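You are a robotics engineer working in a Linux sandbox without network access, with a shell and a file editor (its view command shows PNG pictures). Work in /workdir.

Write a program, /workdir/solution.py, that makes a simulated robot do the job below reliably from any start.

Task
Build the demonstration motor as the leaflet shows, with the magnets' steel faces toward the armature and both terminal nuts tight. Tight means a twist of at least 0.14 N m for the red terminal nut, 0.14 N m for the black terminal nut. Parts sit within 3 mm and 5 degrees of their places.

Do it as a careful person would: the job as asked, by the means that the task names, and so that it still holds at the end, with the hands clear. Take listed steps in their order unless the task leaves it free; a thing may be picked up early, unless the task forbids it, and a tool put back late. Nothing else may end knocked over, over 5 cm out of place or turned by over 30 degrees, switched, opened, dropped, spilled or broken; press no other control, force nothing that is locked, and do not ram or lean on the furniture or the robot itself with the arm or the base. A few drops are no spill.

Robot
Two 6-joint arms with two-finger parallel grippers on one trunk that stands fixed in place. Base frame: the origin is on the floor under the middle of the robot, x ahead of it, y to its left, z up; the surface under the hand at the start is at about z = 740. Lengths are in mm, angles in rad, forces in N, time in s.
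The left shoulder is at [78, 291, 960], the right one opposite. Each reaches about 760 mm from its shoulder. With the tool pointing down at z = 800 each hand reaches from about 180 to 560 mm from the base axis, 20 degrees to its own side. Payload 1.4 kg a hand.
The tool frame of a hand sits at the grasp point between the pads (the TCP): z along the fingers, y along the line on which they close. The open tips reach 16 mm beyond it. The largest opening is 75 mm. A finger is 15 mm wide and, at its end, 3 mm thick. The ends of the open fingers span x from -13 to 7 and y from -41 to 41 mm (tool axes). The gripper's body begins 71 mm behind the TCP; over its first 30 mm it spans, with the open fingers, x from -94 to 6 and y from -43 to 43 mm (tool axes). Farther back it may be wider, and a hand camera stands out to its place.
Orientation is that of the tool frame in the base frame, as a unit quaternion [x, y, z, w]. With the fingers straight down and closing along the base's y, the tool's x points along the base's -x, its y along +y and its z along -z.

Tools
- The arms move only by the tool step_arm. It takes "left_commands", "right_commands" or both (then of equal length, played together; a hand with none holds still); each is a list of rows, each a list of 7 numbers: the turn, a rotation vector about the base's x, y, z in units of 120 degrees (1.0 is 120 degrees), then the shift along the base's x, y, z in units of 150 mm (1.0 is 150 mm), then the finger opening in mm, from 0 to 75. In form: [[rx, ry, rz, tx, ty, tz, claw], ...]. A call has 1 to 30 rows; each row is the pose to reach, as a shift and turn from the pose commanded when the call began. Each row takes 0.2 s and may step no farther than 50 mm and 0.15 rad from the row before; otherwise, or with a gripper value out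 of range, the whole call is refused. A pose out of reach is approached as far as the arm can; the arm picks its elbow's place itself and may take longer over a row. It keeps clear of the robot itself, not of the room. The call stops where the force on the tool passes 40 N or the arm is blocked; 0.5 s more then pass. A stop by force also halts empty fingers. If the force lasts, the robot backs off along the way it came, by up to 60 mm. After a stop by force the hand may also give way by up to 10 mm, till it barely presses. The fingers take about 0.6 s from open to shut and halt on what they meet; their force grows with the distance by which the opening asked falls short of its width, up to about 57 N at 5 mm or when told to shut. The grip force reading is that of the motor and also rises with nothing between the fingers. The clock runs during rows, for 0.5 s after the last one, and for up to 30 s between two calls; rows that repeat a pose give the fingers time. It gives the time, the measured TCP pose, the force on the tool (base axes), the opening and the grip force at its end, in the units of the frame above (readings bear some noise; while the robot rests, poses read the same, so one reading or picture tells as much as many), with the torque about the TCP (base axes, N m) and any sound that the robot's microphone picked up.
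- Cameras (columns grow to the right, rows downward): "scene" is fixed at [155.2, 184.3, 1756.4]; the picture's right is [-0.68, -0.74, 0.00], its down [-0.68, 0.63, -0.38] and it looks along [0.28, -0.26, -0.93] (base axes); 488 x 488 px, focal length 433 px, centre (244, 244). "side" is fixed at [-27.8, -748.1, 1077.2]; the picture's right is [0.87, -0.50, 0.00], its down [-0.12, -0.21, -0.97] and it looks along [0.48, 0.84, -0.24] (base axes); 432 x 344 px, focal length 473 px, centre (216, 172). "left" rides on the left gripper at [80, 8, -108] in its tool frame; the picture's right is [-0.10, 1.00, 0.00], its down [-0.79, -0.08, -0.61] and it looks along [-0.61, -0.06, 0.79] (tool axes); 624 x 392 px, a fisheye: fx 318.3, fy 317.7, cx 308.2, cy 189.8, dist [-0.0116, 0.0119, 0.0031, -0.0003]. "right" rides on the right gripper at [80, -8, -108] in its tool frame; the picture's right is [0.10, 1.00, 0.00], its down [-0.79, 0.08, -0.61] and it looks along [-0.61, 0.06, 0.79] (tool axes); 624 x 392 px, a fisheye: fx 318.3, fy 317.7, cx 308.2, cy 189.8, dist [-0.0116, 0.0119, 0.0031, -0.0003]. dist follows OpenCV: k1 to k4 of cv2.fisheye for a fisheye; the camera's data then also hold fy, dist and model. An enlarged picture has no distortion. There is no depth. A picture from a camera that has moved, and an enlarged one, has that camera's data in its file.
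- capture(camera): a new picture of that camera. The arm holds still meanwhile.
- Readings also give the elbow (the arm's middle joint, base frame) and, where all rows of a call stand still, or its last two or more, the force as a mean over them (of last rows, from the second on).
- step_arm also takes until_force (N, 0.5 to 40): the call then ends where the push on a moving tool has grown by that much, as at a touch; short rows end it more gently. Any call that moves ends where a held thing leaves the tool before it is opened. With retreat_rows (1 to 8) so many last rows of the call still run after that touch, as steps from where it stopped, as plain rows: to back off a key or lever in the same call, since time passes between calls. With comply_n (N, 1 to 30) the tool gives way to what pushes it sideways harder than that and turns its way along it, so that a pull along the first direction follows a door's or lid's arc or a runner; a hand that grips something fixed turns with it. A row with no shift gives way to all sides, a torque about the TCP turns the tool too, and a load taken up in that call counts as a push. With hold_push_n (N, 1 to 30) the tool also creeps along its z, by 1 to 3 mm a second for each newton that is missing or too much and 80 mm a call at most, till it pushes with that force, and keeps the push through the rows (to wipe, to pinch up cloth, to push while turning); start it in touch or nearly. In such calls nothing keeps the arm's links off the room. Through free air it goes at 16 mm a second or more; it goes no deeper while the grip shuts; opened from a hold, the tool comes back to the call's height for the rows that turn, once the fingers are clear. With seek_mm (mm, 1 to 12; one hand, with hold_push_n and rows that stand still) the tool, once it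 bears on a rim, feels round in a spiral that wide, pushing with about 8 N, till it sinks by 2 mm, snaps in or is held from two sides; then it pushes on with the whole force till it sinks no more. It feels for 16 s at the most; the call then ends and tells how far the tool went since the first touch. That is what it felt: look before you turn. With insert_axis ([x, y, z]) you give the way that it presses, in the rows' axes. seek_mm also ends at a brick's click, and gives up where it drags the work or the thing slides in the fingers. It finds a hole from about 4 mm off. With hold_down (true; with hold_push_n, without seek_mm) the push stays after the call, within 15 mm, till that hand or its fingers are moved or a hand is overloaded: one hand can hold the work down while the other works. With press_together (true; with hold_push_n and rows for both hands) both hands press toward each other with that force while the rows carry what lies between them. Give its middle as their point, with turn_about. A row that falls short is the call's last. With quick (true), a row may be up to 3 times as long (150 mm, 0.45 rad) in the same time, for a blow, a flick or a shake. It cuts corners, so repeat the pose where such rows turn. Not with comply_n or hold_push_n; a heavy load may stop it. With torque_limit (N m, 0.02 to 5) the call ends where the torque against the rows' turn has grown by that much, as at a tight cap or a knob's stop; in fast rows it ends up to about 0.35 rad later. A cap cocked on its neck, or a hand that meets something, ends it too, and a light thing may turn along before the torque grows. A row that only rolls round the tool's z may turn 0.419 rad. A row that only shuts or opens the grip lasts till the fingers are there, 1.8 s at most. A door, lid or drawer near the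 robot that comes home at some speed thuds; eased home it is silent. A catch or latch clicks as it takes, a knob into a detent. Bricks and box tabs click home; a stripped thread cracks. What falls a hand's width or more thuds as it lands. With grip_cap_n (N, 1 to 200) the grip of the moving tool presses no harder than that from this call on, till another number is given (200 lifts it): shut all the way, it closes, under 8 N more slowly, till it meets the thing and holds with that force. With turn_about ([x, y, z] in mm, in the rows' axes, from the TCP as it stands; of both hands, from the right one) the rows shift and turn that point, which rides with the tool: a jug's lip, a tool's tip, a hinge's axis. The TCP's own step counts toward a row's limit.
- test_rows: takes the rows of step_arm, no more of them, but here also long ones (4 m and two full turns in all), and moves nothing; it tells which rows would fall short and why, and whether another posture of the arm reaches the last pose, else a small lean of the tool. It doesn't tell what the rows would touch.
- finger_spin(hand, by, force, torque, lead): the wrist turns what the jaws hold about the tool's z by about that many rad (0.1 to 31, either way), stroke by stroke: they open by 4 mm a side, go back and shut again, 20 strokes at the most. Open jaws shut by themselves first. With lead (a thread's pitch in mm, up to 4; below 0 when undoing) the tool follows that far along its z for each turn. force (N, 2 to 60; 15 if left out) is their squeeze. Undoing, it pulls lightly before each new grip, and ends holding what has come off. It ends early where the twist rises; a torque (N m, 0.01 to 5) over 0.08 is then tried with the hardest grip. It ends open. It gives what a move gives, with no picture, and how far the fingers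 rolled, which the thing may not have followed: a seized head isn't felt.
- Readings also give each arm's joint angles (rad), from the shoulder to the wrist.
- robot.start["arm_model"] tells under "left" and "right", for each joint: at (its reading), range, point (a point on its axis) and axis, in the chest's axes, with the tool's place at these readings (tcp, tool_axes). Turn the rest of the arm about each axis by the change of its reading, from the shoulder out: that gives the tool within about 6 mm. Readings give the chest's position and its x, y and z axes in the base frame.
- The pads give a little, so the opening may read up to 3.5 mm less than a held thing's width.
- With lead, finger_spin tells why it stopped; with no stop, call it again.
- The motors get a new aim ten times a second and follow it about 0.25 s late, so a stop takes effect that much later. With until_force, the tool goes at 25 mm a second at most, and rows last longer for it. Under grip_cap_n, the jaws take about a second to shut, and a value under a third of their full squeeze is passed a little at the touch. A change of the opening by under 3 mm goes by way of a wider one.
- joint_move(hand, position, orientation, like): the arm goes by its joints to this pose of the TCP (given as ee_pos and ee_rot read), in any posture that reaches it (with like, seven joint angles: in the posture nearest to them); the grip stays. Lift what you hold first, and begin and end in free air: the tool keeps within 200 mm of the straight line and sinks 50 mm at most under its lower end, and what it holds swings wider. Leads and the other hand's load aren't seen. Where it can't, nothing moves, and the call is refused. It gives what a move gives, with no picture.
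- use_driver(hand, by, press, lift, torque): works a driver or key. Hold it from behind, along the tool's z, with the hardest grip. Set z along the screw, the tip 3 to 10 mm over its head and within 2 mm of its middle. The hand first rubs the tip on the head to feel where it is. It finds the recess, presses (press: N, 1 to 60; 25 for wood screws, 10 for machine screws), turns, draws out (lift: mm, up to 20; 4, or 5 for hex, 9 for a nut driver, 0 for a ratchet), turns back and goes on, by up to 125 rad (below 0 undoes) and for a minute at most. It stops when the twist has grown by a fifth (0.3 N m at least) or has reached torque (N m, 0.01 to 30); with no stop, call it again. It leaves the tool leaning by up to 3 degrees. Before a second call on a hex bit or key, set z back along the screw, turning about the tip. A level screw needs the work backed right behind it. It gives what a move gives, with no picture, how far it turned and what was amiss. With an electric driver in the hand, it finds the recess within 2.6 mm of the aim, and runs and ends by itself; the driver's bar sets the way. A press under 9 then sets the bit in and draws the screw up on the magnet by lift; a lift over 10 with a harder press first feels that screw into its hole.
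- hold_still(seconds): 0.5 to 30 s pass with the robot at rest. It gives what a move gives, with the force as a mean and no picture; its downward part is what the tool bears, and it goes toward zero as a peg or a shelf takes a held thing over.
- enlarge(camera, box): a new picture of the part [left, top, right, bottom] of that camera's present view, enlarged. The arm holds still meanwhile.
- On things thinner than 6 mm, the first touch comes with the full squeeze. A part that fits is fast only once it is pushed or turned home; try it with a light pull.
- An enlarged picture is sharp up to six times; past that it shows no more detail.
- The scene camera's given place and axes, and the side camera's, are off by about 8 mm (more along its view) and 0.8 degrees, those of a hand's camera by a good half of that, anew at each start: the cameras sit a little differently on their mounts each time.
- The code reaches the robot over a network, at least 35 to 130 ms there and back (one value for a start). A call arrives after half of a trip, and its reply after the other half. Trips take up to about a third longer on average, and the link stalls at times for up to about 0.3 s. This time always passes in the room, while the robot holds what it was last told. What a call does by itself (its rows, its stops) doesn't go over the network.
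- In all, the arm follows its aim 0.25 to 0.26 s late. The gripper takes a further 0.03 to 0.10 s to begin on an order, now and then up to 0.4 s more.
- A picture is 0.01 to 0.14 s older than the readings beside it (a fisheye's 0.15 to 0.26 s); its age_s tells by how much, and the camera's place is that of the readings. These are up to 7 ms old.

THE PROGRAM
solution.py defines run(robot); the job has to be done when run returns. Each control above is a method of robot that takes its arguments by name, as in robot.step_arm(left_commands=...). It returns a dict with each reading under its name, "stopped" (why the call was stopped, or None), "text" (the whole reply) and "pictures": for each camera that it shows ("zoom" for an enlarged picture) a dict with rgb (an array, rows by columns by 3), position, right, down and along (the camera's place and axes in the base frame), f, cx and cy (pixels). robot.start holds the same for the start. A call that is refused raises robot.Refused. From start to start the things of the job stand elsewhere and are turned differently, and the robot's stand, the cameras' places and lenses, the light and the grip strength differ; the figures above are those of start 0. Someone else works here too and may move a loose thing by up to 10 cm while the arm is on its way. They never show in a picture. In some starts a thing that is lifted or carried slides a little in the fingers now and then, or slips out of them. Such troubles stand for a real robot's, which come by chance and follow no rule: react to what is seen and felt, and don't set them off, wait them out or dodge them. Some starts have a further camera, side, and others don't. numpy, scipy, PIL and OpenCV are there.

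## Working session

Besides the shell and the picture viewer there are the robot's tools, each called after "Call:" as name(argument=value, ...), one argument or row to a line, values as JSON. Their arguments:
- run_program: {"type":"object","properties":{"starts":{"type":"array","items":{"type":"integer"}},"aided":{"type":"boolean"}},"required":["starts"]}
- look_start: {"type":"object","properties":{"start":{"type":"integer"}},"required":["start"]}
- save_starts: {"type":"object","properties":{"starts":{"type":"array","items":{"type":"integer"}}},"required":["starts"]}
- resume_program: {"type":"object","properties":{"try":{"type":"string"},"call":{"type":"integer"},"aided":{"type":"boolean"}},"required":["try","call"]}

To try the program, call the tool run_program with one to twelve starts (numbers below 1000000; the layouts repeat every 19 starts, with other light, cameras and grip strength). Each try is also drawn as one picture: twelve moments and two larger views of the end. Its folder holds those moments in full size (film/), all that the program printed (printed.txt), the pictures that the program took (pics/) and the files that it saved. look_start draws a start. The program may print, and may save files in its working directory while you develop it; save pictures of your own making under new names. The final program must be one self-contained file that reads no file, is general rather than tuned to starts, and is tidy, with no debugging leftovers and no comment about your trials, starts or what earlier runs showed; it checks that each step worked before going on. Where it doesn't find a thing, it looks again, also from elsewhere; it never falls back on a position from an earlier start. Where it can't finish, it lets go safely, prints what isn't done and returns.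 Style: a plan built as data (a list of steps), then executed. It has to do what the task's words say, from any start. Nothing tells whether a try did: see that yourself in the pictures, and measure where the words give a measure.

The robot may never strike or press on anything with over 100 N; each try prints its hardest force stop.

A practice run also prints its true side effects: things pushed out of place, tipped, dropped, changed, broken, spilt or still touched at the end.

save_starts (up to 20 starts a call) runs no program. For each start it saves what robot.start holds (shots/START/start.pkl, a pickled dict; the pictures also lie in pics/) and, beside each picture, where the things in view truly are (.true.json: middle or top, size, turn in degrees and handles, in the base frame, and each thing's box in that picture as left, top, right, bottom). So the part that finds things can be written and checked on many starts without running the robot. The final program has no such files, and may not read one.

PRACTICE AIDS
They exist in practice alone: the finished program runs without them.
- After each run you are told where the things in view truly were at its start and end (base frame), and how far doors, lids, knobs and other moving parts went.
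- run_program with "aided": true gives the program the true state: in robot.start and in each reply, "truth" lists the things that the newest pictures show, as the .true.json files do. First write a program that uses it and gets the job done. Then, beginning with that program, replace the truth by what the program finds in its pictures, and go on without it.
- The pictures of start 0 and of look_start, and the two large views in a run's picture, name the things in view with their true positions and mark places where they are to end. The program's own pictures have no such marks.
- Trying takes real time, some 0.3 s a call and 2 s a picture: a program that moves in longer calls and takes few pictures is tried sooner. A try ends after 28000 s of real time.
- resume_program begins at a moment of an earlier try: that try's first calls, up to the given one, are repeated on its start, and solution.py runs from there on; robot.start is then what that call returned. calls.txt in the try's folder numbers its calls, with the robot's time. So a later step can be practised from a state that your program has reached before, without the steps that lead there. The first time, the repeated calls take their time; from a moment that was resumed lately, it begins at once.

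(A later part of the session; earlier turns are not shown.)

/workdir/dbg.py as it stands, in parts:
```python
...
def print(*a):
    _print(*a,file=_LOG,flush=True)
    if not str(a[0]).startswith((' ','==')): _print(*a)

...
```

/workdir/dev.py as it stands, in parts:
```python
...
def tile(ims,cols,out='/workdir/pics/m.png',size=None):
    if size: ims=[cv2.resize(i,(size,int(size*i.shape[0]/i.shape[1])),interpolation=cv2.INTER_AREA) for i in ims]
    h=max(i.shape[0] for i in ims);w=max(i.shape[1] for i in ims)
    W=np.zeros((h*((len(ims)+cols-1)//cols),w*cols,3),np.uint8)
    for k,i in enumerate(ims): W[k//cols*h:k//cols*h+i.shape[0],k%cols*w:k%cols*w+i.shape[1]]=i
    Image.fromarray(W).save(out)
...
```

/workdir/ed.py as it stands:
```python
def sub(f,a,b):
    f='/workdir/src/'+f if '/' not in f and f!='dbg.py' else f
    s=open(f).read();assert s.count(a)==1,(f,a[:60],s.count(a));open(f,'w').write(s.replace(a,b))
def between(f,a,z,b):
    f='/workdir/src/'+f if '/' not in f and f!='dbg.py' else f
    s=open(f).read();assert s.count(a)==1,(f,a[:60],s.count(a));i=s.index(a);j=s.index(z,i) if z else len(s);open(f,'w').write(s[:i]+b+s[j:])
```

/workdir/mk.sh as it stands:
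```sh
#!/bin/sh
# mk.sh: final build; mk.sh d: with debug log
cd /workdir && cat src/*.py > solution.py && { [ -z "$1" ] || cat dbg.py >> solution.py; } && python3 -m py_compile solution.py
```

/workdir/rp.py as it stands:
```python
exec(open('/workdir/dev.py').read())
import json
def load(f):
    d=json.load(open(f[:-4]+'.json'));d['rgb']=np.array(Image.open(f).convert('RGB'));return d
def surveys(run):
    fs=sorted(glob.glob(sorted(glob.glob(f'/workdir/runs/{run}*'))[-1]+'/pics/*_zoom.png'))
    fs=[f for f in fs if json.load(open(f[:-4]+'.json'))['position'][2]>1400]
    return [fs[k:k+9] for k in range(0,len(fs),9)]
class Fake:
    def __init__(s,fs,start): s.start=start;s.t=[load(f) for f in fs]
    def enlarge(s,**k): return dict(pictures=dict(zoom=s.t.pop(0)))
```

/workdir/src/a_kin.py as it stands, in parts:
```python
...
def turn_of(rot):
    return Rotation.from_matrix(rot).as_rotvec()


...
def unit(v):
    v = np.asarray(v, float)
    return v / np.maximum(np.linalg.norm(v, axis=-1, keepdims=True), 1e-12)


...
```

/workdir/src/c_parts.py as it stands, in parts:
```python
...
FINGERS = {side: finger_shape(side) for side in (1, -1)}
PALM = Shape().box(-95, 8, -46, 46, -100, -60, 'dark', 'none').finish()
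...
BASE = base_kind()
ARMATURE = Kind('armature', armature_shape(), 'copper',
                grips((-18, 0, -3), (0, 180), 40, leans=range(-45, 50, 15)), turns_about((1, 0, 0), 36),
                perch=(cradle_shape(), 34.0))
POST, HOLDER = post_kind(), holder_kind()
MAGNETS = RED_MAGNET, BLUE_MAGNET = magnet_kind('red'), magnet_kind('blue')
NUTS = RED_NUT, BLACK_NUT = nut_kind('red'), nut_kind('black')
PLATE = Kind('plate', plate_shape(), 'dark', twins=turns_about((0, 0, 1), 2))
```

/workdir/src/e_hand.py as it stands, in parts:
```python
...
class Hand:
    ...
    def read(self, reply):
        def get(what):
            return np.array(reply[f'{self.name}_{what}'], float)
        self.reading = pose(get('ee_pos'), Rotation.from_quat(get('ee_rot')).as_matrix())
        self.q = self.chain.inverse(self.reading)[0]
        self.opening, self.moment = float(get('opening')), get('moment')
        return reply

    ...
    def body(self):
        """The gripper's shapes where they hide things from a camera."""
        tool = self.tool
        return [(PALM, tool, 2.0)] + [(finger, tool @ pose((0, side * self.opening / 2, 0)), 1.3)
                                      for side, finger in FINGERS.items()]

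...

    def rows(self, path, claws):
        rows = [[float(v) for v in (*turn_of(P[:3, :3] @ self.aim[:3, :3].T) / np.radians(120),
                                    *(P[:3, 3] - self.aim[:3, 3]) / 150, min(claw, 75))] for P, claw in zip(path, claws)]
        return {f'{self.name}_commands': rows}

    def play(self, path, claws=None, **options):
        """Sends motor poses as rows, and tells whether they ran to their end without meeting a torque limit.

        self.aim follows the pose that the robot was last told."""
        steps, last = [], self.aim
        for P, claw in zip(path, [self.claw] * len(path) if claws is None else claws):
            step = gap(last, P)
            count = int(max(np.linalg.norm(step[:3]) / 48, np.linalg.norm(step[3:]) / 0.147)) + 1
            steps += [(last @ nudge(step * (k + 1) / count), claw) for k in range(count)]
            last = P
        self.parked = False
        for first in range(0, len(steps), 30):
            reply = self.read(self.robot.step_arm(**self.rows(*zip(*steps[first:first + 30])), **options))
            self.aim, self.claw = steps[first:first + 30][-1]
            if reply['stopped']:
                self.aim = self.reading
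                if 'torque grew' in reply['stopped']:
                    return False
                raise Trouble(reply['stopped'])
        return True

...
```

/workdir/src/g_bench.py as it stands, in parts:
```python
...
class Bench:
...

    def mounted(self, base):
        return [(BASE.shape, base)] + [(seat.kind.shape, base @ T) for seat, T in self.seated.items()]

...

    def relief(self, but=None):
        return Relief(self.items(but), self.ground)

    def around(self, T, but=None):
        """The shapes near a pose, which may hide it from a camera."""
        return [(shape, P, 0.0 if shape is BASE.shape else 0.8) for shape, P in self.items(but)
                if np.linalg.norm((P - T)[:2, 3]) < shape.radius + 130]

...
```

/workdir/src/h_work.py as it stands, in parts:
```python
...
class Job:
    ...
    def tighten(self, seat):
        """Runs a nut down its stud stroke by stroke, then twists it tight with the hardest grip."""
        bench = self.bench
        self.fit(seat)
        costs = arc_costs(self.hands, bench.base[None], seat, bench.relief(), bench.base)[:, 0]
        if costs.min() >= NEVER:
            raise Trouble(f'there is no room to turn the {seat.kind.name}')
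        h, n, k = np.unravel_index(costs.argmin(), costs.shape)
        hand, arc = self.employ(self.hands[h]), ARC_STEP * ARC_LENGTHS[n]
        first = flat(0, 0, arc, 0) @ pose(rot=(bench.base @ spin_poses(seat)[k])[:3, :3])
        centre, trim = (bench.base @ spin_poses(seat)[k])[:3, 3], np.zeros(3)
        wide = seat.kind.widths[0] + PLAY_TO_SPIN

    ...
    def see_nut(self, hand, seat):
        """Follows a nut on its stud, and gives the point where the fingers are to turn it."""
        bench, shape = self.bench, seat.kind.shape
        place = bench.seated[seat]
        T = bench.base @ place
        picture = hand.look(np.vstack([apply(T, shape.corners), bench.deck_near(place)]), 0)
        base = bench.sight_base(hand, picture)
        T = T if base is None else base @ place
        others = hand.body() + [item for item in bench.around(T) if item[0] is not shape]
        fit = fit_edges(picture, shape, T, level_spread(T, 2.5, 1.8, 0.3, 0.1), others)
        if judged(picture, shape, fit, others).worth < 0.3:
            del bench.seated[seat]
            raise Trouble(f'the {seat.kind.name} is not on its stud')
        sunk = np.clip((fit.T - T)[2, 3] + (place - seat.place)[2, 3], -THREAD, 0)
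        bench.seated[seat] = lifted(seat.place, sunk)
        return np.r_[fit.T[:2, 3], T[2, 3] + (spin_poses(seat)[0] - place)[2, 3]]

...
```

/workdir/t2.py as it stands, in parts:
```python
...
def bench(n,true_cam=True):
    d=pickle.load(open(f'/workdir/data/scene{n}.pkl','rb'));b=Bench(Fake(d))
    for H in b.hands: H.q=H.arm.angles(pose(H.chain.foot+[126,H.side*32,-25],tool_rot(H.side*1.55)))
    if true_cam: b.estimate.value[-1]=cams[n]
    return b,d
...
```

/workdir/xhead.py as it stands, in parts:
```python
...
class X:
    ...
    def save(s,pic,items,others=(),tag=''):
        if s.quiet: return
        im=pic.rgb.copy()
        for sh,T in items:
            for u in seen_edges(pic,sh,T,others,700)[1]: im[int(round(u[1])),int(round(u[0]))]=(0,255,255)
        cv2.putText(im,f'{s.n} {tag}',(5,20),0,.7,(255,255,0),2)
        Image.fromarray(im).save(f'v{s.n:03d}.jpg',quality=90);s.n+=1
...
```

View /workdir/pics/m.png

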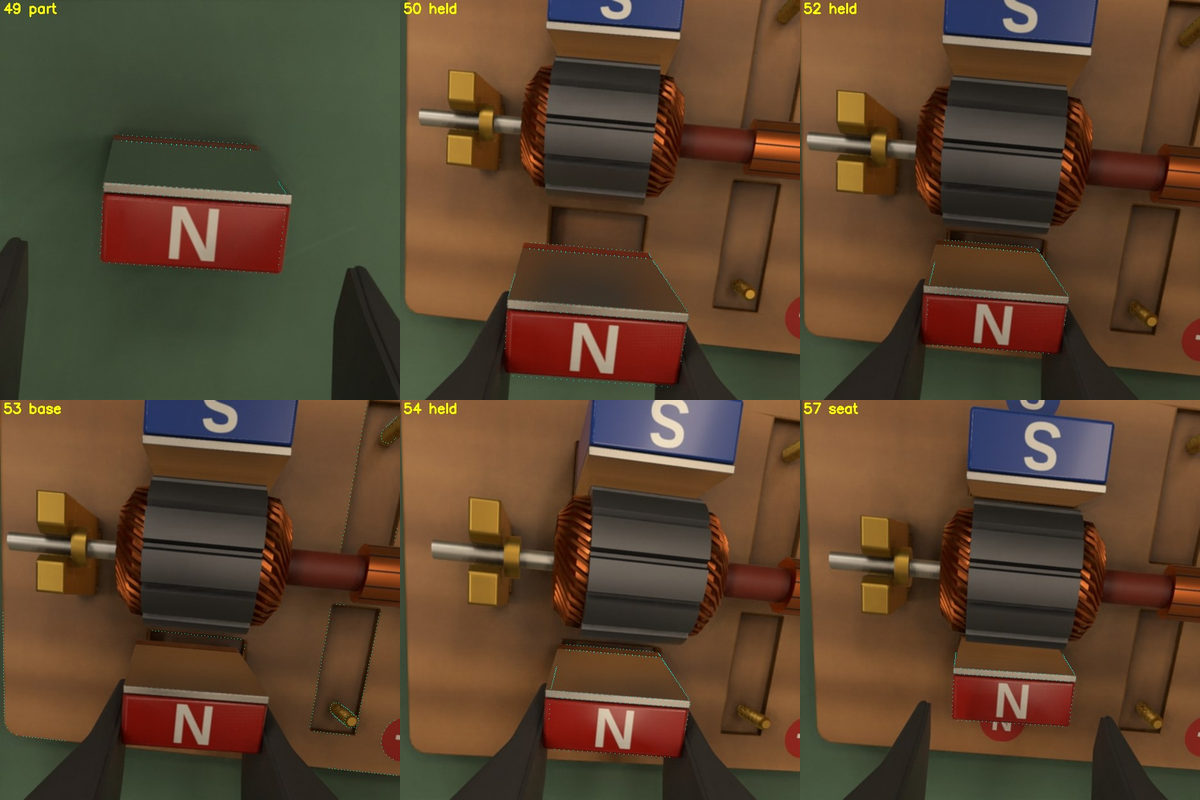

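```bash
cd /workdir; python3 - <<'E'
from PIL import Image
r='/workdir/runs/026_start43/'
a=Image.open(r+'v049.jpg').crop((130,180,490,450)).resize((720,540),Image.LANCZOS);b=Image.open(r+'v050.jpg').crop((130,354,490,624)).resize((720,540),Image.LANCZOS)
W=Image.new('RGB',(1440,540));W.paste(a,(0,0));W.paste(b,(720,0));W.save('pics/m.png')
E
grep "  part" runs/02[26]*/log.txt | grep -B0 -A0 . | cut -c1-150 | sed 's/runs.//; s/_start43.log.txt//; s/array//g' | head -40
```

```text
022:  part v10 w0.61 s0.68 n156 (([473. , 222.8, 744.8]), ([1.9, 1.8, 0.9, 0.3, 0.1, 0.2]))
022:  part v17 w0.59 s0.64 n141 (([472.4, 165.2, 744.5]), ([ 0.4, -1.9,  0.5,  0.3, -0.4, -0.8]))
022:  part v30 w0.57 s0.68 n401 (([593. , 207.6, 773.7]), ([ 0.8,  1.5, -0.2, -0. ,  0.2, -0.5]))
022:  part v37 w0.68 s0.71 n299 (([ 563.2, -115.3,  740.1]), ([ 0.4,  1.3,  0.2, -0.1, -0.2,  0.6]))
022:  part v72 w0.60 s0.68 n299 (([ 368.5, -374.9,  741.2]), ([-0.3,  1.4,  1.3,  0. ,  0.2, -0.2]))
022:  part v79 w0.68 s0.82 n245 (([ 442.1, -245.7,  739.7]), ([ 1.5,  0.3, -0.2,  0.9, -0.2, -0.4]))
022:  part v86 w0.74 s0.76 n241 (([ 453.2, -184.9,  740.5]), ([-1.5,  2.1,  0.5,  0.3, -0.6, -0.1]))
026:  part v10 w0.60 s0.67 n156 (([473.1, 223.7, 744.9]), ([1.1, 1.5, 1. , 0.1, 0.1, 0.5]))
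026:  part v17 w0.60 s0.68 n127 (([473. , 165.7, 744.6]), ([ 0.8, -2.1,  0.7,  0.2, -0.3, -0.6]))
026:  part v24 w0.56 s0.67 n419 (([592.6, 208.3, 774.1]), ([ 0.2,  0.8,  0.1, -0. ,  0.4, -0.6]))
026:  part v31 w0.68 s0.72 n299 (([ 563.4, -115.1,  739.7]), ([ 0.5,  1.4, -0.2, -0.2, -0.2,  0.5]))
026:  part v33 w0.83 s0.84 n245 (([ 336.6, -180.8,  739.5]), ([ 3.4,  0.8, -0.5,  0.2, -0.4, -0.2]))
026:  part v40 w0.64 s0.80 n245 (([ 442. , -244.6,  739.4]), ([ 0.4,  0.4, -0.6,  0.6, -0.3,  0. ]))
026:  part v42 w0.60 s0.77 n245 (([ 370.3, -374.8,  739.5]), ([-0.2, -0.3, -0.5,  1. , -0.1, -0.1]))
026:  part v44 w0.52 s0.73 n246 (([ 295.3, -284.4,  741. ]), ([-0.5, -0.3,  1. ,  0.2, -0.1,  0. ]))
026:  part v49 w0.74 s0.82 n219 (([ 295.7, -286.7,  735.9]), ([-1. ,  0.5, -4.1,  0.4,  0. ,  0.8]))
026:  part v58 w0.81 s0.84 n229 (([ 453.5, -184.4,  739.8]), ([-1.2,  1.8, -0.2,  0.2, -0.1, -0.1]))
026:  part v60 w0.77 s0.79 n276 (([341.8, 117.9, 741. ]), ([-2.6,  0.9,  1. , -0.4,  0.2, -0.1]))
026:  part v62 w0.79 s0.85 n254 (([279.9, 344.6, 741.9]), ([ 0.3,  0.3,  1.9, -0.1,  0.1, -0.2]))
026:  part v64 w0.78 s0.85 n254 (([337.7, 119.6, 740.7]), ([ 1.5, -1.8,  0.7,  0.1, -0. , -0.3]))
026:  part v71 w0.79 s0.87 n255 (([637.6,  21. , 738.9]), ([ 0.5, -0.4, -1.1, -0.2, -0.3,  0.1]))
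026:  part v73 w0.78 s0.85 n254 (([ 281.8, -240.5,  740.4]), ([-1.3,  1.4,  0.4,  0.3, -0. , -0. ]))
026:  part v75 w0.72 s0.76 n186 (([ 477. , -208.8,  739.7]), ([-2. , -1.2, -0.3, -1.3, -0.2,  0.2]))
026:  part v82 w0.60 s0.62 n82 (([ 551.9, -177.3,  740.7]), ([-0. ,  0.9,  0.7, -0.2,  0. , -4.3]))
```

View /workdir/pics/m.png

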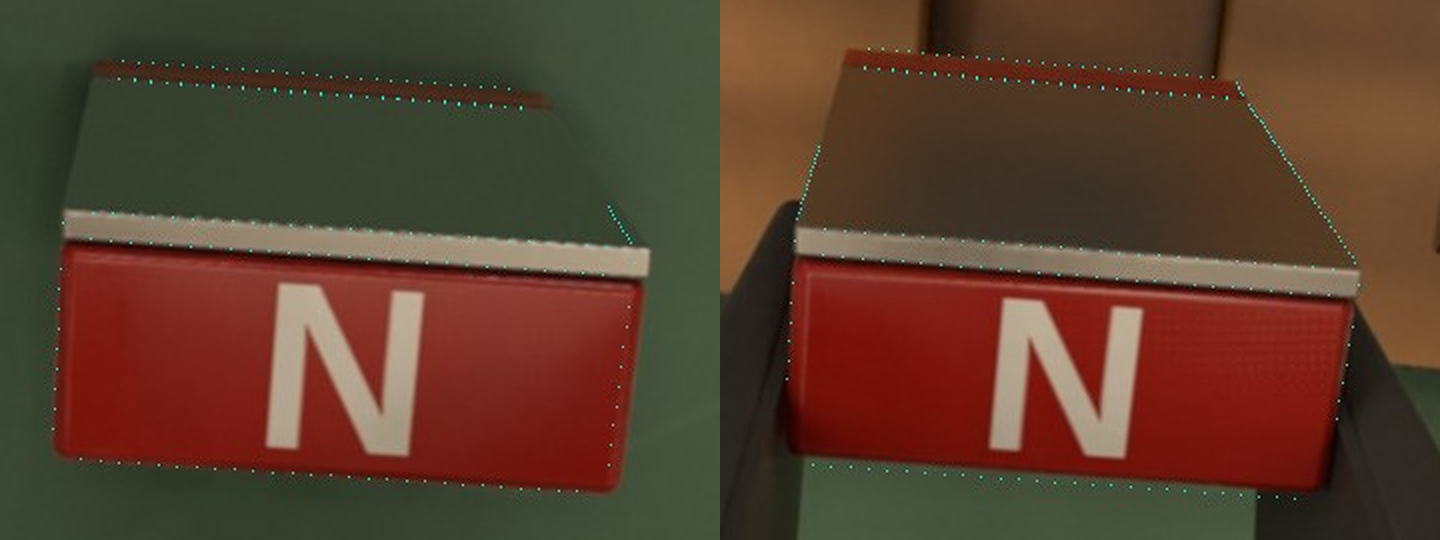

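```bash
cd /workdir; df -h /workdir | tail -1; du -sh runs; python3 - <<'E'
from ed import *
between('e_hand.py','    def rows(self, path, claws):','    def play(','''    def rows(self, path, claws):
        rows, last = [], np.zeros(3)
        for P, claw in zip(path, claws):
            twist = turn_of(P[:3, :3] @ self.aim[:3, :3].T)
            last = min(twist, twist - 2 * np.pi * unit(twist), key=lambda v: np.linalg.norm(v - last))
            rows.append([float(v) for v in (*last / np.radians(120), *(P[:3, 3] - self.aim[:3, 3]) / 150, min(claw, 75))])
        return {f'{self.name}_commands': rows}

''')
between('g_bench.py','    def mounted(self, base):','    def relief(','''    def mounted(self, base, but=None):
        return [(BASE.shape, base)] + [(seat.kind.shape, base @ T) for seat, T in self.seated.items() if seat is not but]

    def items(self, but=None):
        """The shape and pose of everything but one loose thing, one seat's part or the base with all on it."""
        loose = [(thing.kind.shape, thing.T) for thing in self.loose if thing is not but]
        return self.fixtures + loose + ([] if self.base is None or but is BASE else self.mounted(self.base, but))

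''')
sub('h_work.py','seat, bench.relief(), bench.base)[:, 0]','seat, bench.relief(seat), bench.base)[:, 0]')
sub('h_work.py','hand.body() + [item for item in bench.around(T) if item[0] is not shape]','hand.body() + bench.around(T, seat)')
open('dbg.py','a').write('''
_SH={id(k.shape):k.name for k in (BASE,ARMATURE,POST,HOLDER,*MAGNETS,*NUTS,PLATE)};_SH.update({id(POST.fixture):'rack',id(ARMATURE.fixture):'cradle',id(PALM):'palm',id(FINGERS[1]):'f1',id(FINGERS[-1]):'f-1'})
_fe=fit_edges;_DUMP=open('fits.pkl','wb')
def fit_edges(pic,sh,start,cov,oth=(),centre=None):
    r=_fe(pic,sh,start,cov,oth,centre);f=_sys._getframe(1)
    while f.f_code.co_name in('fitted','<genexpr>','<listcomp>'): f=f.f_back
    if f.f_code.co_name!='search':
        _pk.dump(dict(who=f.f_code.co_name,key=(round(pic.f,1),*np.round(pic.centre+.5,1),*np.round(pic.told[:3,3],1)),T=pic.T,sh=_SH[id(sh)],start=start,cov=cov,oth=[(_SH[id(a)],b,c) for a,b,c in oth],out=r.T,share=r.share,v=_S['n']),_DUMP);_DUMP.flush()
    return r
''')
E
./mk.sh d
```

```text
/dev/vda        252G  2.2G   80G   3% /
512M	runs
```

Call:
run_program(
  starts=[43,44],
)

```text
start 43: the program ran to its end; ended at 602 s after 346 calls; force stops 0; side effects: none; picture: runs/027_start43/film.png
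truly, at the start (base frame, mm): motor base middle [373.0, -17.0, 760.0], turned 10.0 degrees; armature middle [590.0, 215.0, 774.0], turned -90.0 degrees; bearing post middle [470.0, 230.0, 771.0], turned -90.0 degrees; red field magnet middle [446.0, -239.0, 770.0], turned -62.0 degrees; brush holder middle [639.0, 28.0, 762.0], turned -117.0 degrees; bearing post middle [470.0, 170.0, 771.0], turned -90.0 degrees; blue field magnet middle [567.0, -108.0, 770.0], turned 146.0 degrees; brush holder middle [457.0, -177.0, 762.0], turned 140.0 degrees; red terminal nut middle [567.0, -323.0, 747.0], turned 13.0 degrees; black terminal nut middle [555.0, -171.0, 747.0], turned 3.0 degrees
truly, at the end (base frame, mm): motor base middle [373.0, -18.0, 760.0], turned 10.0 degrees; armature middle [590.0, 215.0, 774.0], turned -90.0 degrees; bearing post middle [380.0, 303.0, 767.0], turned 100.0 degrees; red field magnet middle [446.0, -239.0, 770.0], turned -62.0 degrees; brush holder middle [639.0, 28.0, 762.0], turned -117.0 degrees; bearing post middle [470.0, 170.0, 771.0], turned -90.0 degrees; blue field magnet middle [567.0, -108.0, 770.0], turned 146.0 degrees; brush holder middle [457.0, -177.0, 762.0], turned 140.0 degrees; red terminal nut middle [567.0, -323.0, 747.0], turned 13.0 degrees; black terminal nut middle [555.0, -171.0, 747.0], turned 3.0 degrees
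stand a post in the slot by the studs: the post does not go into its seat
stand a post in the slot by the studs: the post is not seen between the fingers
stand a post in the slot by the studs: the post is not seen between the fingers
stand a post in the slot by the studs: the post is not seen between the fingers
stand a post in the slot by the studs: the post is not seen between the fingers
stand a post in the slot by the studs: the post is not seen between the fingers
let go: the post is not seen between the fingers
Not done: stand a post in the slot by the studs; stand a post in the other slot; lay the armature in the posts; stand the blue magnet at S; stand the red magnet at N; put a brush holder on the minus stud; put a brush holder on the plus stud; screw the black nut tight on the minus stud; screw the red nut tight on the plus stud; take the hands clear

start 44: the program ran to its end; ended at 467 s after 337 calls; force stops 0; side effects: none; picture: runs/027_start44/film.png
truly, at the start (base frame, mm): motor base middle [461.0, -84.0, 760.0], turned 14.0 degrees; armature middle [590.0, 165.0, 774.0], turned -90.0 degrees; bearing post middle [470.0, 180.0, 771.0], turned -90.0 degrees; red field magnet middle [617.0, -196.0, 770.0], turned 179.0 degrees; brush holder middle [533.0, -479.0, 762.0], turned -163.0 degrees; bearing post middle [470.0, 120.0, 771.0], turned -90.0 degrees; blue field magnet middle [481.0, -272.0, 770.0], turned -139.0 degrees; brush holder middle [550.0, -235.0, 762.0], turned 103.0 degrees; red terminal nut middle [630.0, -339.0, 747.0], turned -49.0 degrees; black terminal nut middle [354.0, -371.0, 747.0], turned 23.0 degrees
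truly, at the end (base frame, mm): motor base middle [398.0, -56.0, 760.0], turned 31.0 degrees; armature middle [372.0, 374.0, 760.0], turned -160.0 degrees; bearing post middle [452.0, -23.0, 777.0], turned -149.0 degrees; red field magnet middle [617.0, -196.0, 770.0], turned 179.0 degrees; brush holder middle [533.0, -479.0, 762.0], turned -163.0 degrees; bearing post middle [342.0, -89.0, 777.0], turned -149.0 degrees; blue field magnet middle [481.0, -272.0, 770.0], turned -139.0 degrees; brush holder middle [550.0, -235.0, 762.0], turned 103.0 degrees; red terminal nut middle [630.0, -339.0, 747.0], turned -49.0 degrees; black terminal nut middle [354.0, -371.0, 747.0], turned 23.0 degrees
lay the armature in the posts: the left arm fell short
lay the armature in the posts: no armature is to be seen
lay the armature in the posts: no armature is to be seen
lay the armature in the posts: no armature is to be seen
lay the armature in the posts: no armature is to be seen
lay the armature in the posts: no armature is to be seen
Not done: lay the armature in the posts; stand the blue magnet at S; stand the red magnet at N; put a brush holder on the minus stud; put a brush holder on the plus stud; screw the black nut tight on the minus stud; screw the red nut tight on the plus stud; take the hands clear
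```

```bash
cd /workdir; cat > lg.sh <<'E'
#!/bin/sh
# lg.sh RUN FROM TO [all]
f=$(ls -d /workdir/runs/$1*|tail -1)/log.txt
if [ -z "$4" ]; then grep -v "^  held\|^  base\|calib" $f; else cat $f; fi | sed -n "$2,$3p" | sed 's/array//g; s/  */ /g; s/\[ /[/g; s/ \]/]/g' | cut -c1-200
E
chmod +x lg.sh; ./lg.sh 027_start43 11 42 a; ./lg.sh 027_start43 88 130 a
```

```text
 survey v9 base (([372.3, -21.9]), 9) ['arme 592,209', 'post 472,225', 'post 471,165', 'redt 442,-244', 'blut 565,-114', 'brur 454,-182', 'brur 638,22', 'redt 562,-329', 'blat 552,-176'] wanted []
== set the base within reach t64 cpu18
== stand a post in the slot by the studs t64 cpu20
 part v10 w0.60 s0.69 n156 (([472.4, 223.4, 744.5]), ([1.6, 0.8, 0.6, -0.5, 0.2, 0.4]))
 down err [0.7 -0.2 0.2]
 took post left z[0.3 0. -1.] w7.9 op7.7 cost0.2 final True slack[-0.4 0. 0.6 0. -0. 0.] t88
 held v11 w0.59 s0.79 n114 [1. -0.1 -0.3 -0. 0.2 -0.] op7.7 0.57 0.59
 base v12 w0.76 s0.80 n420 [-0.3 -0.9 0. -0. 0.1 -0.1]
 held v13 w0.47 s0.74 n114 [-2.1 -0.2 3. -0.1 2.5 -0.4] op7.7 0.42 0.47 0.47
 base v14 w0.74 s0.80 n420 [0.6 0.7 0.1 0.1 0.1 0.1]
 ins lean[0. 0.] at[-1. -0.3] rot[-0.2 0.4 -0.4] sunk4.7
 ins lean[0. 0.] at[-0.4 0.3] rot[-0. 0.2 -0.] sunk9.3
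 ins lean[0. 0.] at[-0.2 0.1] rot[-0. 0.1 0.3] sunk9.1
 OFFER post [0. 0.] False
 held v15 w0.42 s0.72 n107 [-0. 0. 0.1 -0. 0.1 -0.] op7.7 0.42 0.41
 base v16 w0.74 s0.80 n420 [1.1 0.6 -0. 0.1 0.1 0.1]
 ins lean[7. 5.] at[-1.1 -0.1] rot[-0.9 1. -0.2] sunk8.6
 ins lean[7. 5.] at[-1.3 -0.3] rot[-0.3 0.2 -0.2] sunk8.9
 ins lean[7. 5.] at[-1.2 -0.2] rot[-0.2 -0.1 0.1] sunk9.0
 OFFER post [7. 5.] False
 held v17 w0.44 s0.66 n97 [0. 0. -0. -0.1 0.1 0.1] op7.7 0.44 0.43
 base v18 w0.77 s0.82 n420 [-0.8 -0.7 0.3 0.2 -0. -0.1]
 ins lean[-7. -5.] at[0.6 1.3] rot[0.5 -0.8 0.3] sunk6.4
 ins lean[-7. -5.] at[-1.3 0.1] rot[0.2 -0.6 -0.2] sunk9.8
 ins lean[-7. -5.] at[0.2 0.7] rot[0.2 -0.3 0.1] sunk9.5
 OFFER post [-7. -5.] False
 held v19 w0.44 s0.73 n92 [-0. 0. 0.1 -0.1 0. 0.] op7.7 0.41 0.44
 base v20 w0.74 s0.80 n420 [-0.9 0.1 0.1 0. 0.1 -0.]
 ins lean[-7. 5.] at[1.3 1.1] rot[0.6 -0.8 0.3] sunk5.8
 ins lean[-7. 5.] at[0.6 0.6] rot[0.2 -0.6 -0.1] sunk9.1
 ins lean[-7. 5.] at[0.4 0.2] rot[-0. -0.5 0.] sunk9.3
 OFFER post [-7. 5.] False
 put_down
 held v37 w0.62 s0.74 n113 [0.1 -0. -0.1 0.1 -0. 0.1] op7.7 0.60 0.62
 held v38 w0.53 s0.69 n114 [0.2 0. -0.2 0.1 -0.2 0.1] op7.7 0.53 0.52
 down err [0.1 0.1 5.]
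 survey v39 base (([372.5, -22.]), 9) ['arme 592,209', 'post 277,344', 'redt 442,-244', 'blut 565,-114', 'brur 638,22', 'brur 454,-182', 'redt 562,-329', 'blat 552,-176'] wanted ['post']
 part v40 w0.68 s0.79 n170 (([279.3, 344.7, 740.3]), ([-2.7, -0.7, 0.3, -0.1, 0.1, 0.5]))
 down err [-0. -0. 0.5]
 took post left z[0.3 0. -1.] w26.0 op25.4 cost0.9 final True slack[-0.2 0. 0.2 0. -0.2 -0.] t367
 held v41 w0.17 s0.72 n116 [0. 0. 0. 0. 0. 0.] op25.4 0.17 0.17
stand a post in the slot by the studs: the post is not seen between the fingers
 put_down
 held v42 w0.17 s0.70 n116 [0. 0. 0. 0. 0. 0.] op25.4 0.17 0.17
stand a post in the slot by the studs: the post is not seen between the fingers
 put_down
 held v43 w0.31 s0.69 n116 [-0.1 0.1 0.1 -0.3 1.1 -0.1] op25.4 0.31 0.31
 held v44 w0.64 s0.78 n116 [-0.1 -0.1 0.3 -0.1 0. 0.1] op25.4 0.64 0.62
 down err [-0.3 -0.3 2.1]
 survey v45 base (([372.5, -22.]), 9) ['arme 592,209', 'post 471,165', 'post 276,343', 'redt 442,-244', 'blut 565,-114', 'brur 454,-182', 'brur 638,22', 'redt 562,-329', 'blat 552,-176'] wanted []
 test_rows 26 left hand would fall short: row 9, 10, 11, 12, 13, 14, 15, 16, 17, 18, 19, 20, 21, 22, 23, 24, 25, 26 (row 9: the arm would meet the robot's body; short by 7.0 mm and 0.175 rad; another 
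 part v46 w0.64 s0.78 n170 (([280.2, 344. , 740.2]), ([0.2, -4.2, 0.3, -0.2, -0.1, -0.3]))
 down err [-1.1 -0.5 0.6]
 took post left z[-0. 0.3 -1.] w26.0 op25.5 cost0.5 final True slack[-0.1 0. -0.1 0. 0.3 0.] t409
 held v47 w0.18 s0.73 n114 [0. 0. 0. 0. 0. 0.] op25.5 0.18 0.18
stand a post in the slot by the studs: the post is not seen between the fingers
 put_down
 held v48 w0.17 s0.69 n114 [0. 0. 0. 0. 0. 0.] op25.5 0.17 0.16
stand a post in the slot by the studs: the post is not seen between the fingers
 put_down
 held v49 w0.26 s0.69 n114 [0.7 0. -0.2 -0.3 1.2 0.1] op25.5 0.26 0.26
 held v50 w0.65 s0.78 n114 [-0.2 -0.1 0.4 -0.1 0.1 0.] op25.5 0.65 0.61
 down err [-0.1 -1.1 1.9]
 survey v51 base (([372.5, -22.]), 9) ['arme 592,209', 'post 381,299', 'redt 442,-244', 'blut 565,-114', 'brur 638,22', 'brur 454,-182', 'redt 562,-329', 'blat 552,-176'] wanted ['post']
 part v52 w0.65 s0.79 n170 (([384.9, 300.1, 739.8]), ([0.7, -3.9, -0.1, -0.3, -0.2, -0.9]))
 down err [0.1 0.3 -1.]
 took post left z[-0. 0.3 -1.] w26.0 op25.1 cost0.5 final True slack[-0.2 0. 1.9 0. 0.3 0.] t509
 held v53 w0.16 s0.72 n112 [0. 0. 0. 0. 0. 0.] op25.1 0.16 0.16
stand a post in the slot by the studs: the post is not seen between the fingers
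== let go t513 cpu61
 put_down
 held v54 w0.16 s0.68 n112 [0. 0. 0. 0. 0. 0.] op25.1 0.14 0.16 0.16
let go: the post is not seen between the fingers
 put_down
 held v55 w0.27 s0.68 n112 [-0.4 0. 0.8 -0.3 1.4 -0.2] op25.1 0.23 0.27 0.27
```

```bash
cd /workdir; ls -l --time-style=full-iso runs/027*/v000.jpg runs/027*/log.txt | awk '{print $7,$9}'; python3 - <<'E'
from PIL import Image
r='/workdir/runs/027_start43/'
W=Image.new('RGB',(1248,624))
for k,n in enumerate((10,11,13,41,44,40)):
    im=Image.open(r+f'v{n:03d}.jpg');w=im.size[0]
    im=im.crop((w//2-170,w-340,w//2+170,w)) if n in(11,13,41) else im.crop((w//2-200,w//2-200,w//2+200,w//2+200))
    W.paste(im.resize((416,416),Image.LANCZOS).crop((0,52,416,364)) if 0 else im.resize((312,312),Image.LANCZOS),(k%3*416,k//3*312))
W=Image.new('RGB',(1248,1248))
for k,n in enumerate((11,13,41,44)): W.paste(Image.open(r+f'v{n:03d}.jpg'),(k%2*624,k//2*624))
W.save('pics/m.png')
E
```

```text
17:30:42.833819875 runs/027_start43/log.txt
17:14:56.053779941 runs/027_start43/v000.jpg
17:26:08.617808309 runs/027_start44/log.txt
17:14:54.577779879 runs/027_start44/v000.jpg
```

View /workdir/pics/m.png

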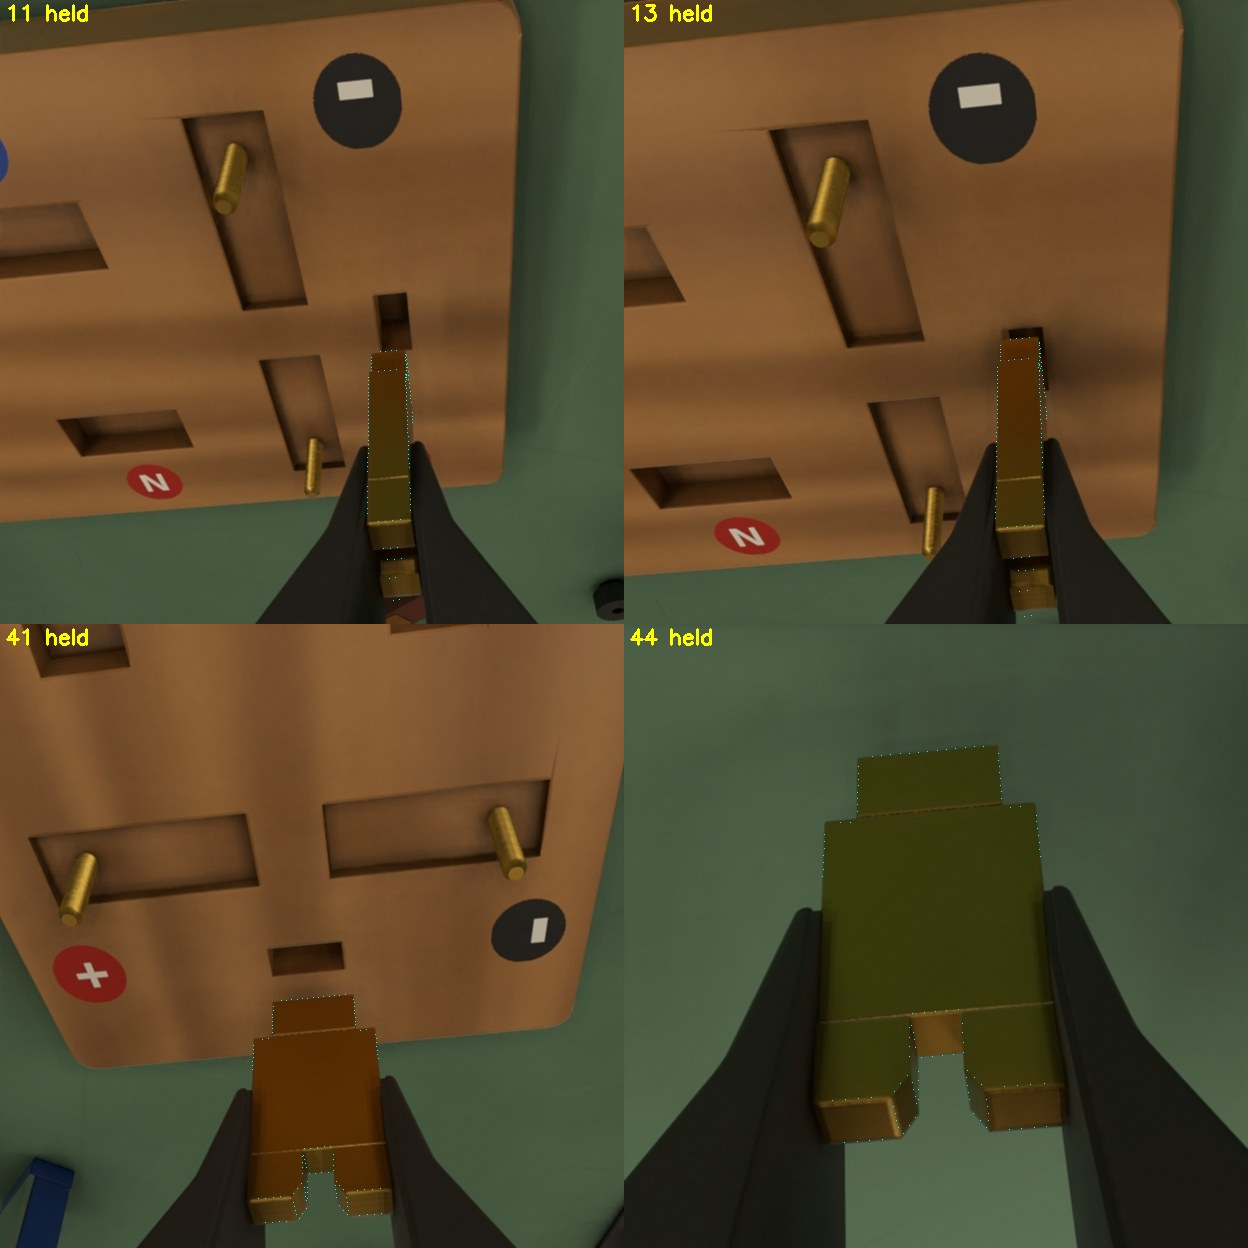

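```bash
cd /workdir; ./lg.sh 027_start44 1 60; grep -n "stopped\|short" runs/027_start44/calls.txt | head -5 | cut -c1-300
```

```text
 survey v0 base (([462.2, -74.5]), 13) ['arme 594,175', 'post 473,192', 'redt 618,-188', 'blut 480,-262', 'brur 549,-225', 'brur 530,-469', 'redt 628,-331', 'blat 351,-360'] wanted ['post']
 survey v9 base (([456.1, -86.4]), 13) ['arme 587,163', 'post 466,119', 'post 467,179', 'redt 611,-199', 'blut 475,-274', 'brur 543,-237', 'brur 524,-482', 'redt 622,-342', 'blat 346,-372'] wanted []
== set the base within reach t61 cpu18
 drag right 47.2 [370. -60.] 33
 down err [0.1 -0.1 0.4]
== stand a post in the slot by the studs t88 cpu22
 part v12 w0.74 s0.85 n114 (([463.5, 178.8, 744.3]), ([0.1, 3.3, 0.3, 1.1, -0.6, -1.3]))
 down err [1. 0.2 0.2]
 took post left z[0.2 0. -1.] w7.9 op7.5 cost0.2 final True slack[0. 0. 1.8 0. -0.4 -0.] t108
 ins lean[0. 0.] at[-0.4 -0.3] rot[0.1 0. 0.1] sunk-0.9
 ins lean[0. 0.] at[-0.7 -0.2] rot[0.5 0.2 0.2] sunk8.7
 ins lean[0. 0.] at[0. 0.4] rot[-0.1 -0.1 -0.1] sunk10.3
 ins lean[0. 0.] at[0.5 0.5] rot[-0.2 -0.3 0.1] sunk10.4
 OFFER post [0. 0.] True
 seat v18 w0.43 s0.83 n118 (([-0.1, 0.3, 0.8, -0.7, 0.1, -0.2]), True)
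== stand a post in the other slot t133 cpu24
 part v19 w0.73 s0.84 n114 (([464.7, 120.1, 744.2]), ([-1.5, -1.7, 0.2, -0.8, 0.2, 0.]))
 down err [0.7 -0.2 0.3]
 took post left z[0.2 0. -1.] w7.9 op7.8 cost0.2 final True slack[-0.8 0. -0. 0. -0.4 0.] t146
 ins lean[0. 0.] at[-0.8 1.5] rot[0.3 0.1 -0.2] sunk0.7
 ins lean[0. 0.] at[-0.3 -0.8] rot[0.7 0.1 -0.2] sunk7.0
 ins lean[0. 0.] at[-0.4 0.] rot[0.1 -0. -0.1] sunk12.7
 OFFER post [0. 0.] True
 seat v25 w0.50 s0.80 n120 (([0.2, -0.1, 0.3, 0.5, -0. , -0.4]), True)
== lay the armature in the posts t167 cpu25
 part v26 w0.57 s0.68 n401 (([587.2, 164.5, 771.8]), ([-1.7, 0. , -2.2, 0. , 0.2, 0.1]))
 down err [-1.3 0.2 0.6]
 took armature left z[0.2 0. -1.] w40.0 op39.3 cost0.1 final True slack[-0.6 0. -0.7 -0. 0.3 0.] t182
lay the armature in the posts: the left arm fell short
 put_down
 down err [-0.3 0.8 1.3]
 survey v29 base (([392.6, -57.6]), 30) ['redt 611,-199', 'blut 475,-274', 'brur 543,-237', 'brur 524,-482', 'redt 622,-342', 'blat 346,-372'] wanted ['armature']
lay the armature in the posts: no armature is to be seen
 survey v30 base (([392.6, -57.6]), 30) ['redt 611,-199', 'blut 475,-274', 'brur 543,-237', 'brur 524,-482', 'redt 622,-342', 'blat 346,-372'] wanted ['armature']
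lay the armature in the posts: no armature is to be seen
 survey v31 base (([392.6, -57.6]), 30) ['redt 611,-199', 'blut 475,-274', 'brur 543,-237', 'brur 524,-482', 'redt 622,-342', 'blat 346,-372'] wanted ['armature']
lay the armature in the posts: no armature is to be seen
 survey v32 base (([392.6, -57.6]), 30) ['redt 611,-199', 'blut 475,-274', 'brur 543,-237', 'brur 524,-482', 'redt 622,-342', 'blat 346,-372'] wanted ['armature']
lay the armature in the posts: no armature is to be seen
 survey v33 base (([392.3, -57.4]), 30) ['redt 611,-199', 'blut 475,-274', 'brur 543,-237', 'brur 524,-482', 'redt 622,-342', 'blat 346,-372'] wanted ['armature']
lay the armature in the posts: no armature is to be seen
== let go t460 cpu80
Not done: lay the armature in the posts; stand the blue magnet at S; stand the red magnet at N; put a brush holder on the minus stud; put a brush holder on the plus stud; screw the black nut tight on 
```

View /workdir/runs/027_start44/film.png

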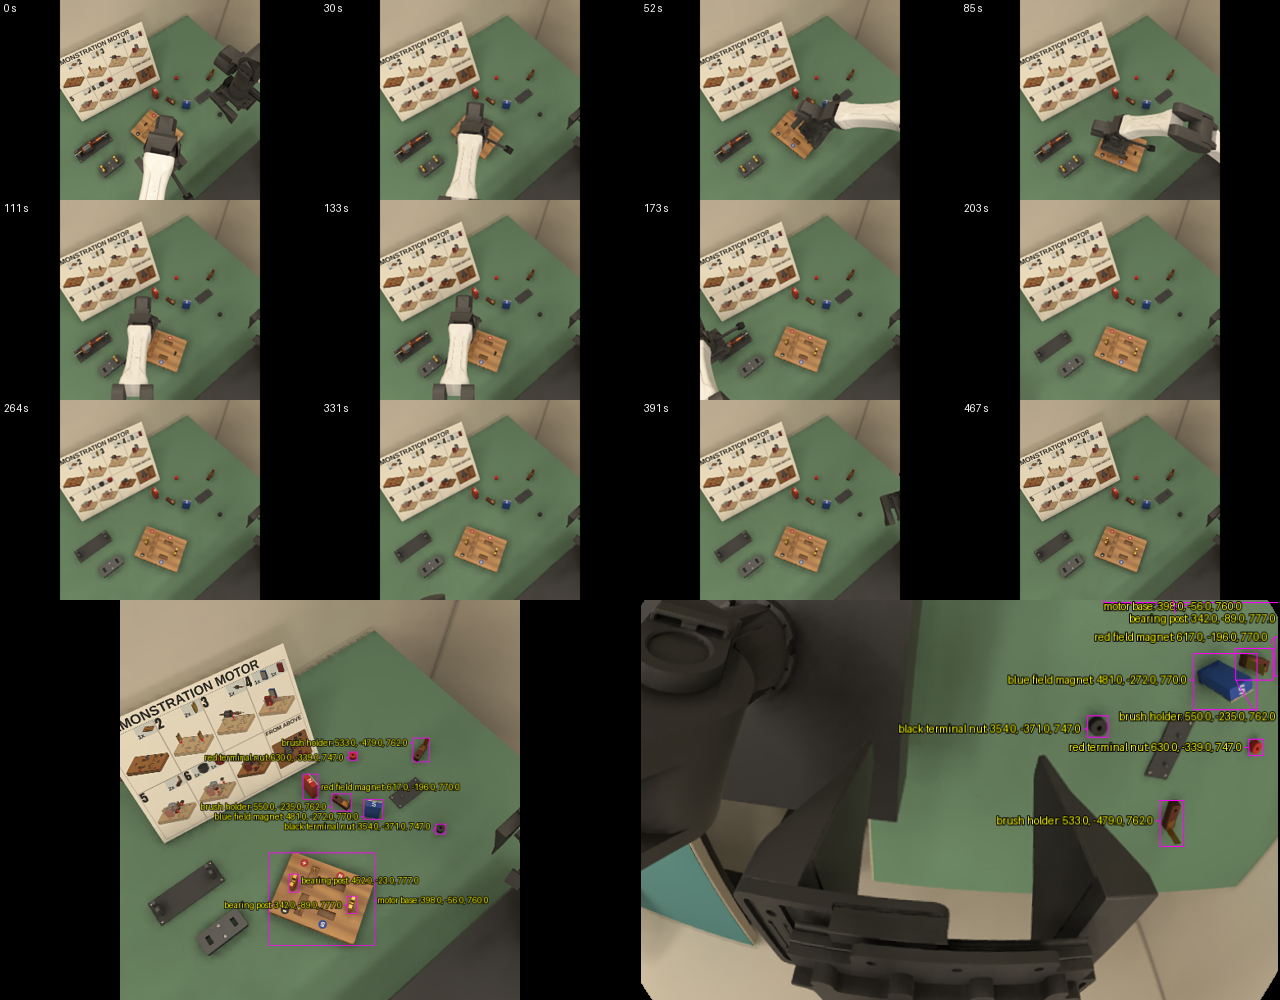

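```bash
cd /workdir; python3 - <<'E'
exec(open('/workdir/rp.py').read())
fs=sorted(glob.glob('runs/027_start44/pics/*_zoom.png'));J=[json.load(open(f[:-4]+'.json')) for f in fs]
k=[i for i,j in enumerate(J) if j['position'][2]>1400][26]+1
print([(os.path.basename(f)[:3],j['position'],j['f']) for f,j in zip(fs[k:k+8],J[k:k+8])])
tile([load(f)['rgb'] for f in fs[k:k+8]],4,size=300)
E
```

```text
[('170', [126.3, 328.0, 1033.9], 469.3), ('173', [351.3, 369.7, 1034.8], 469.3), ('176', [137.3, 260.8, 1039.5], 469.3), ('182', [123.7, -327.1, 1034.4], 468.8), ('185', [351.6, -214.2, 1035.4], 469.0), ('188', [132.5, -260.2, 1034.5], 469.0), ('192', [350.5, -364.8, 1035.0], 469.0), ('197', [353.5, 217.3, 1034.1], 469.3)]
```

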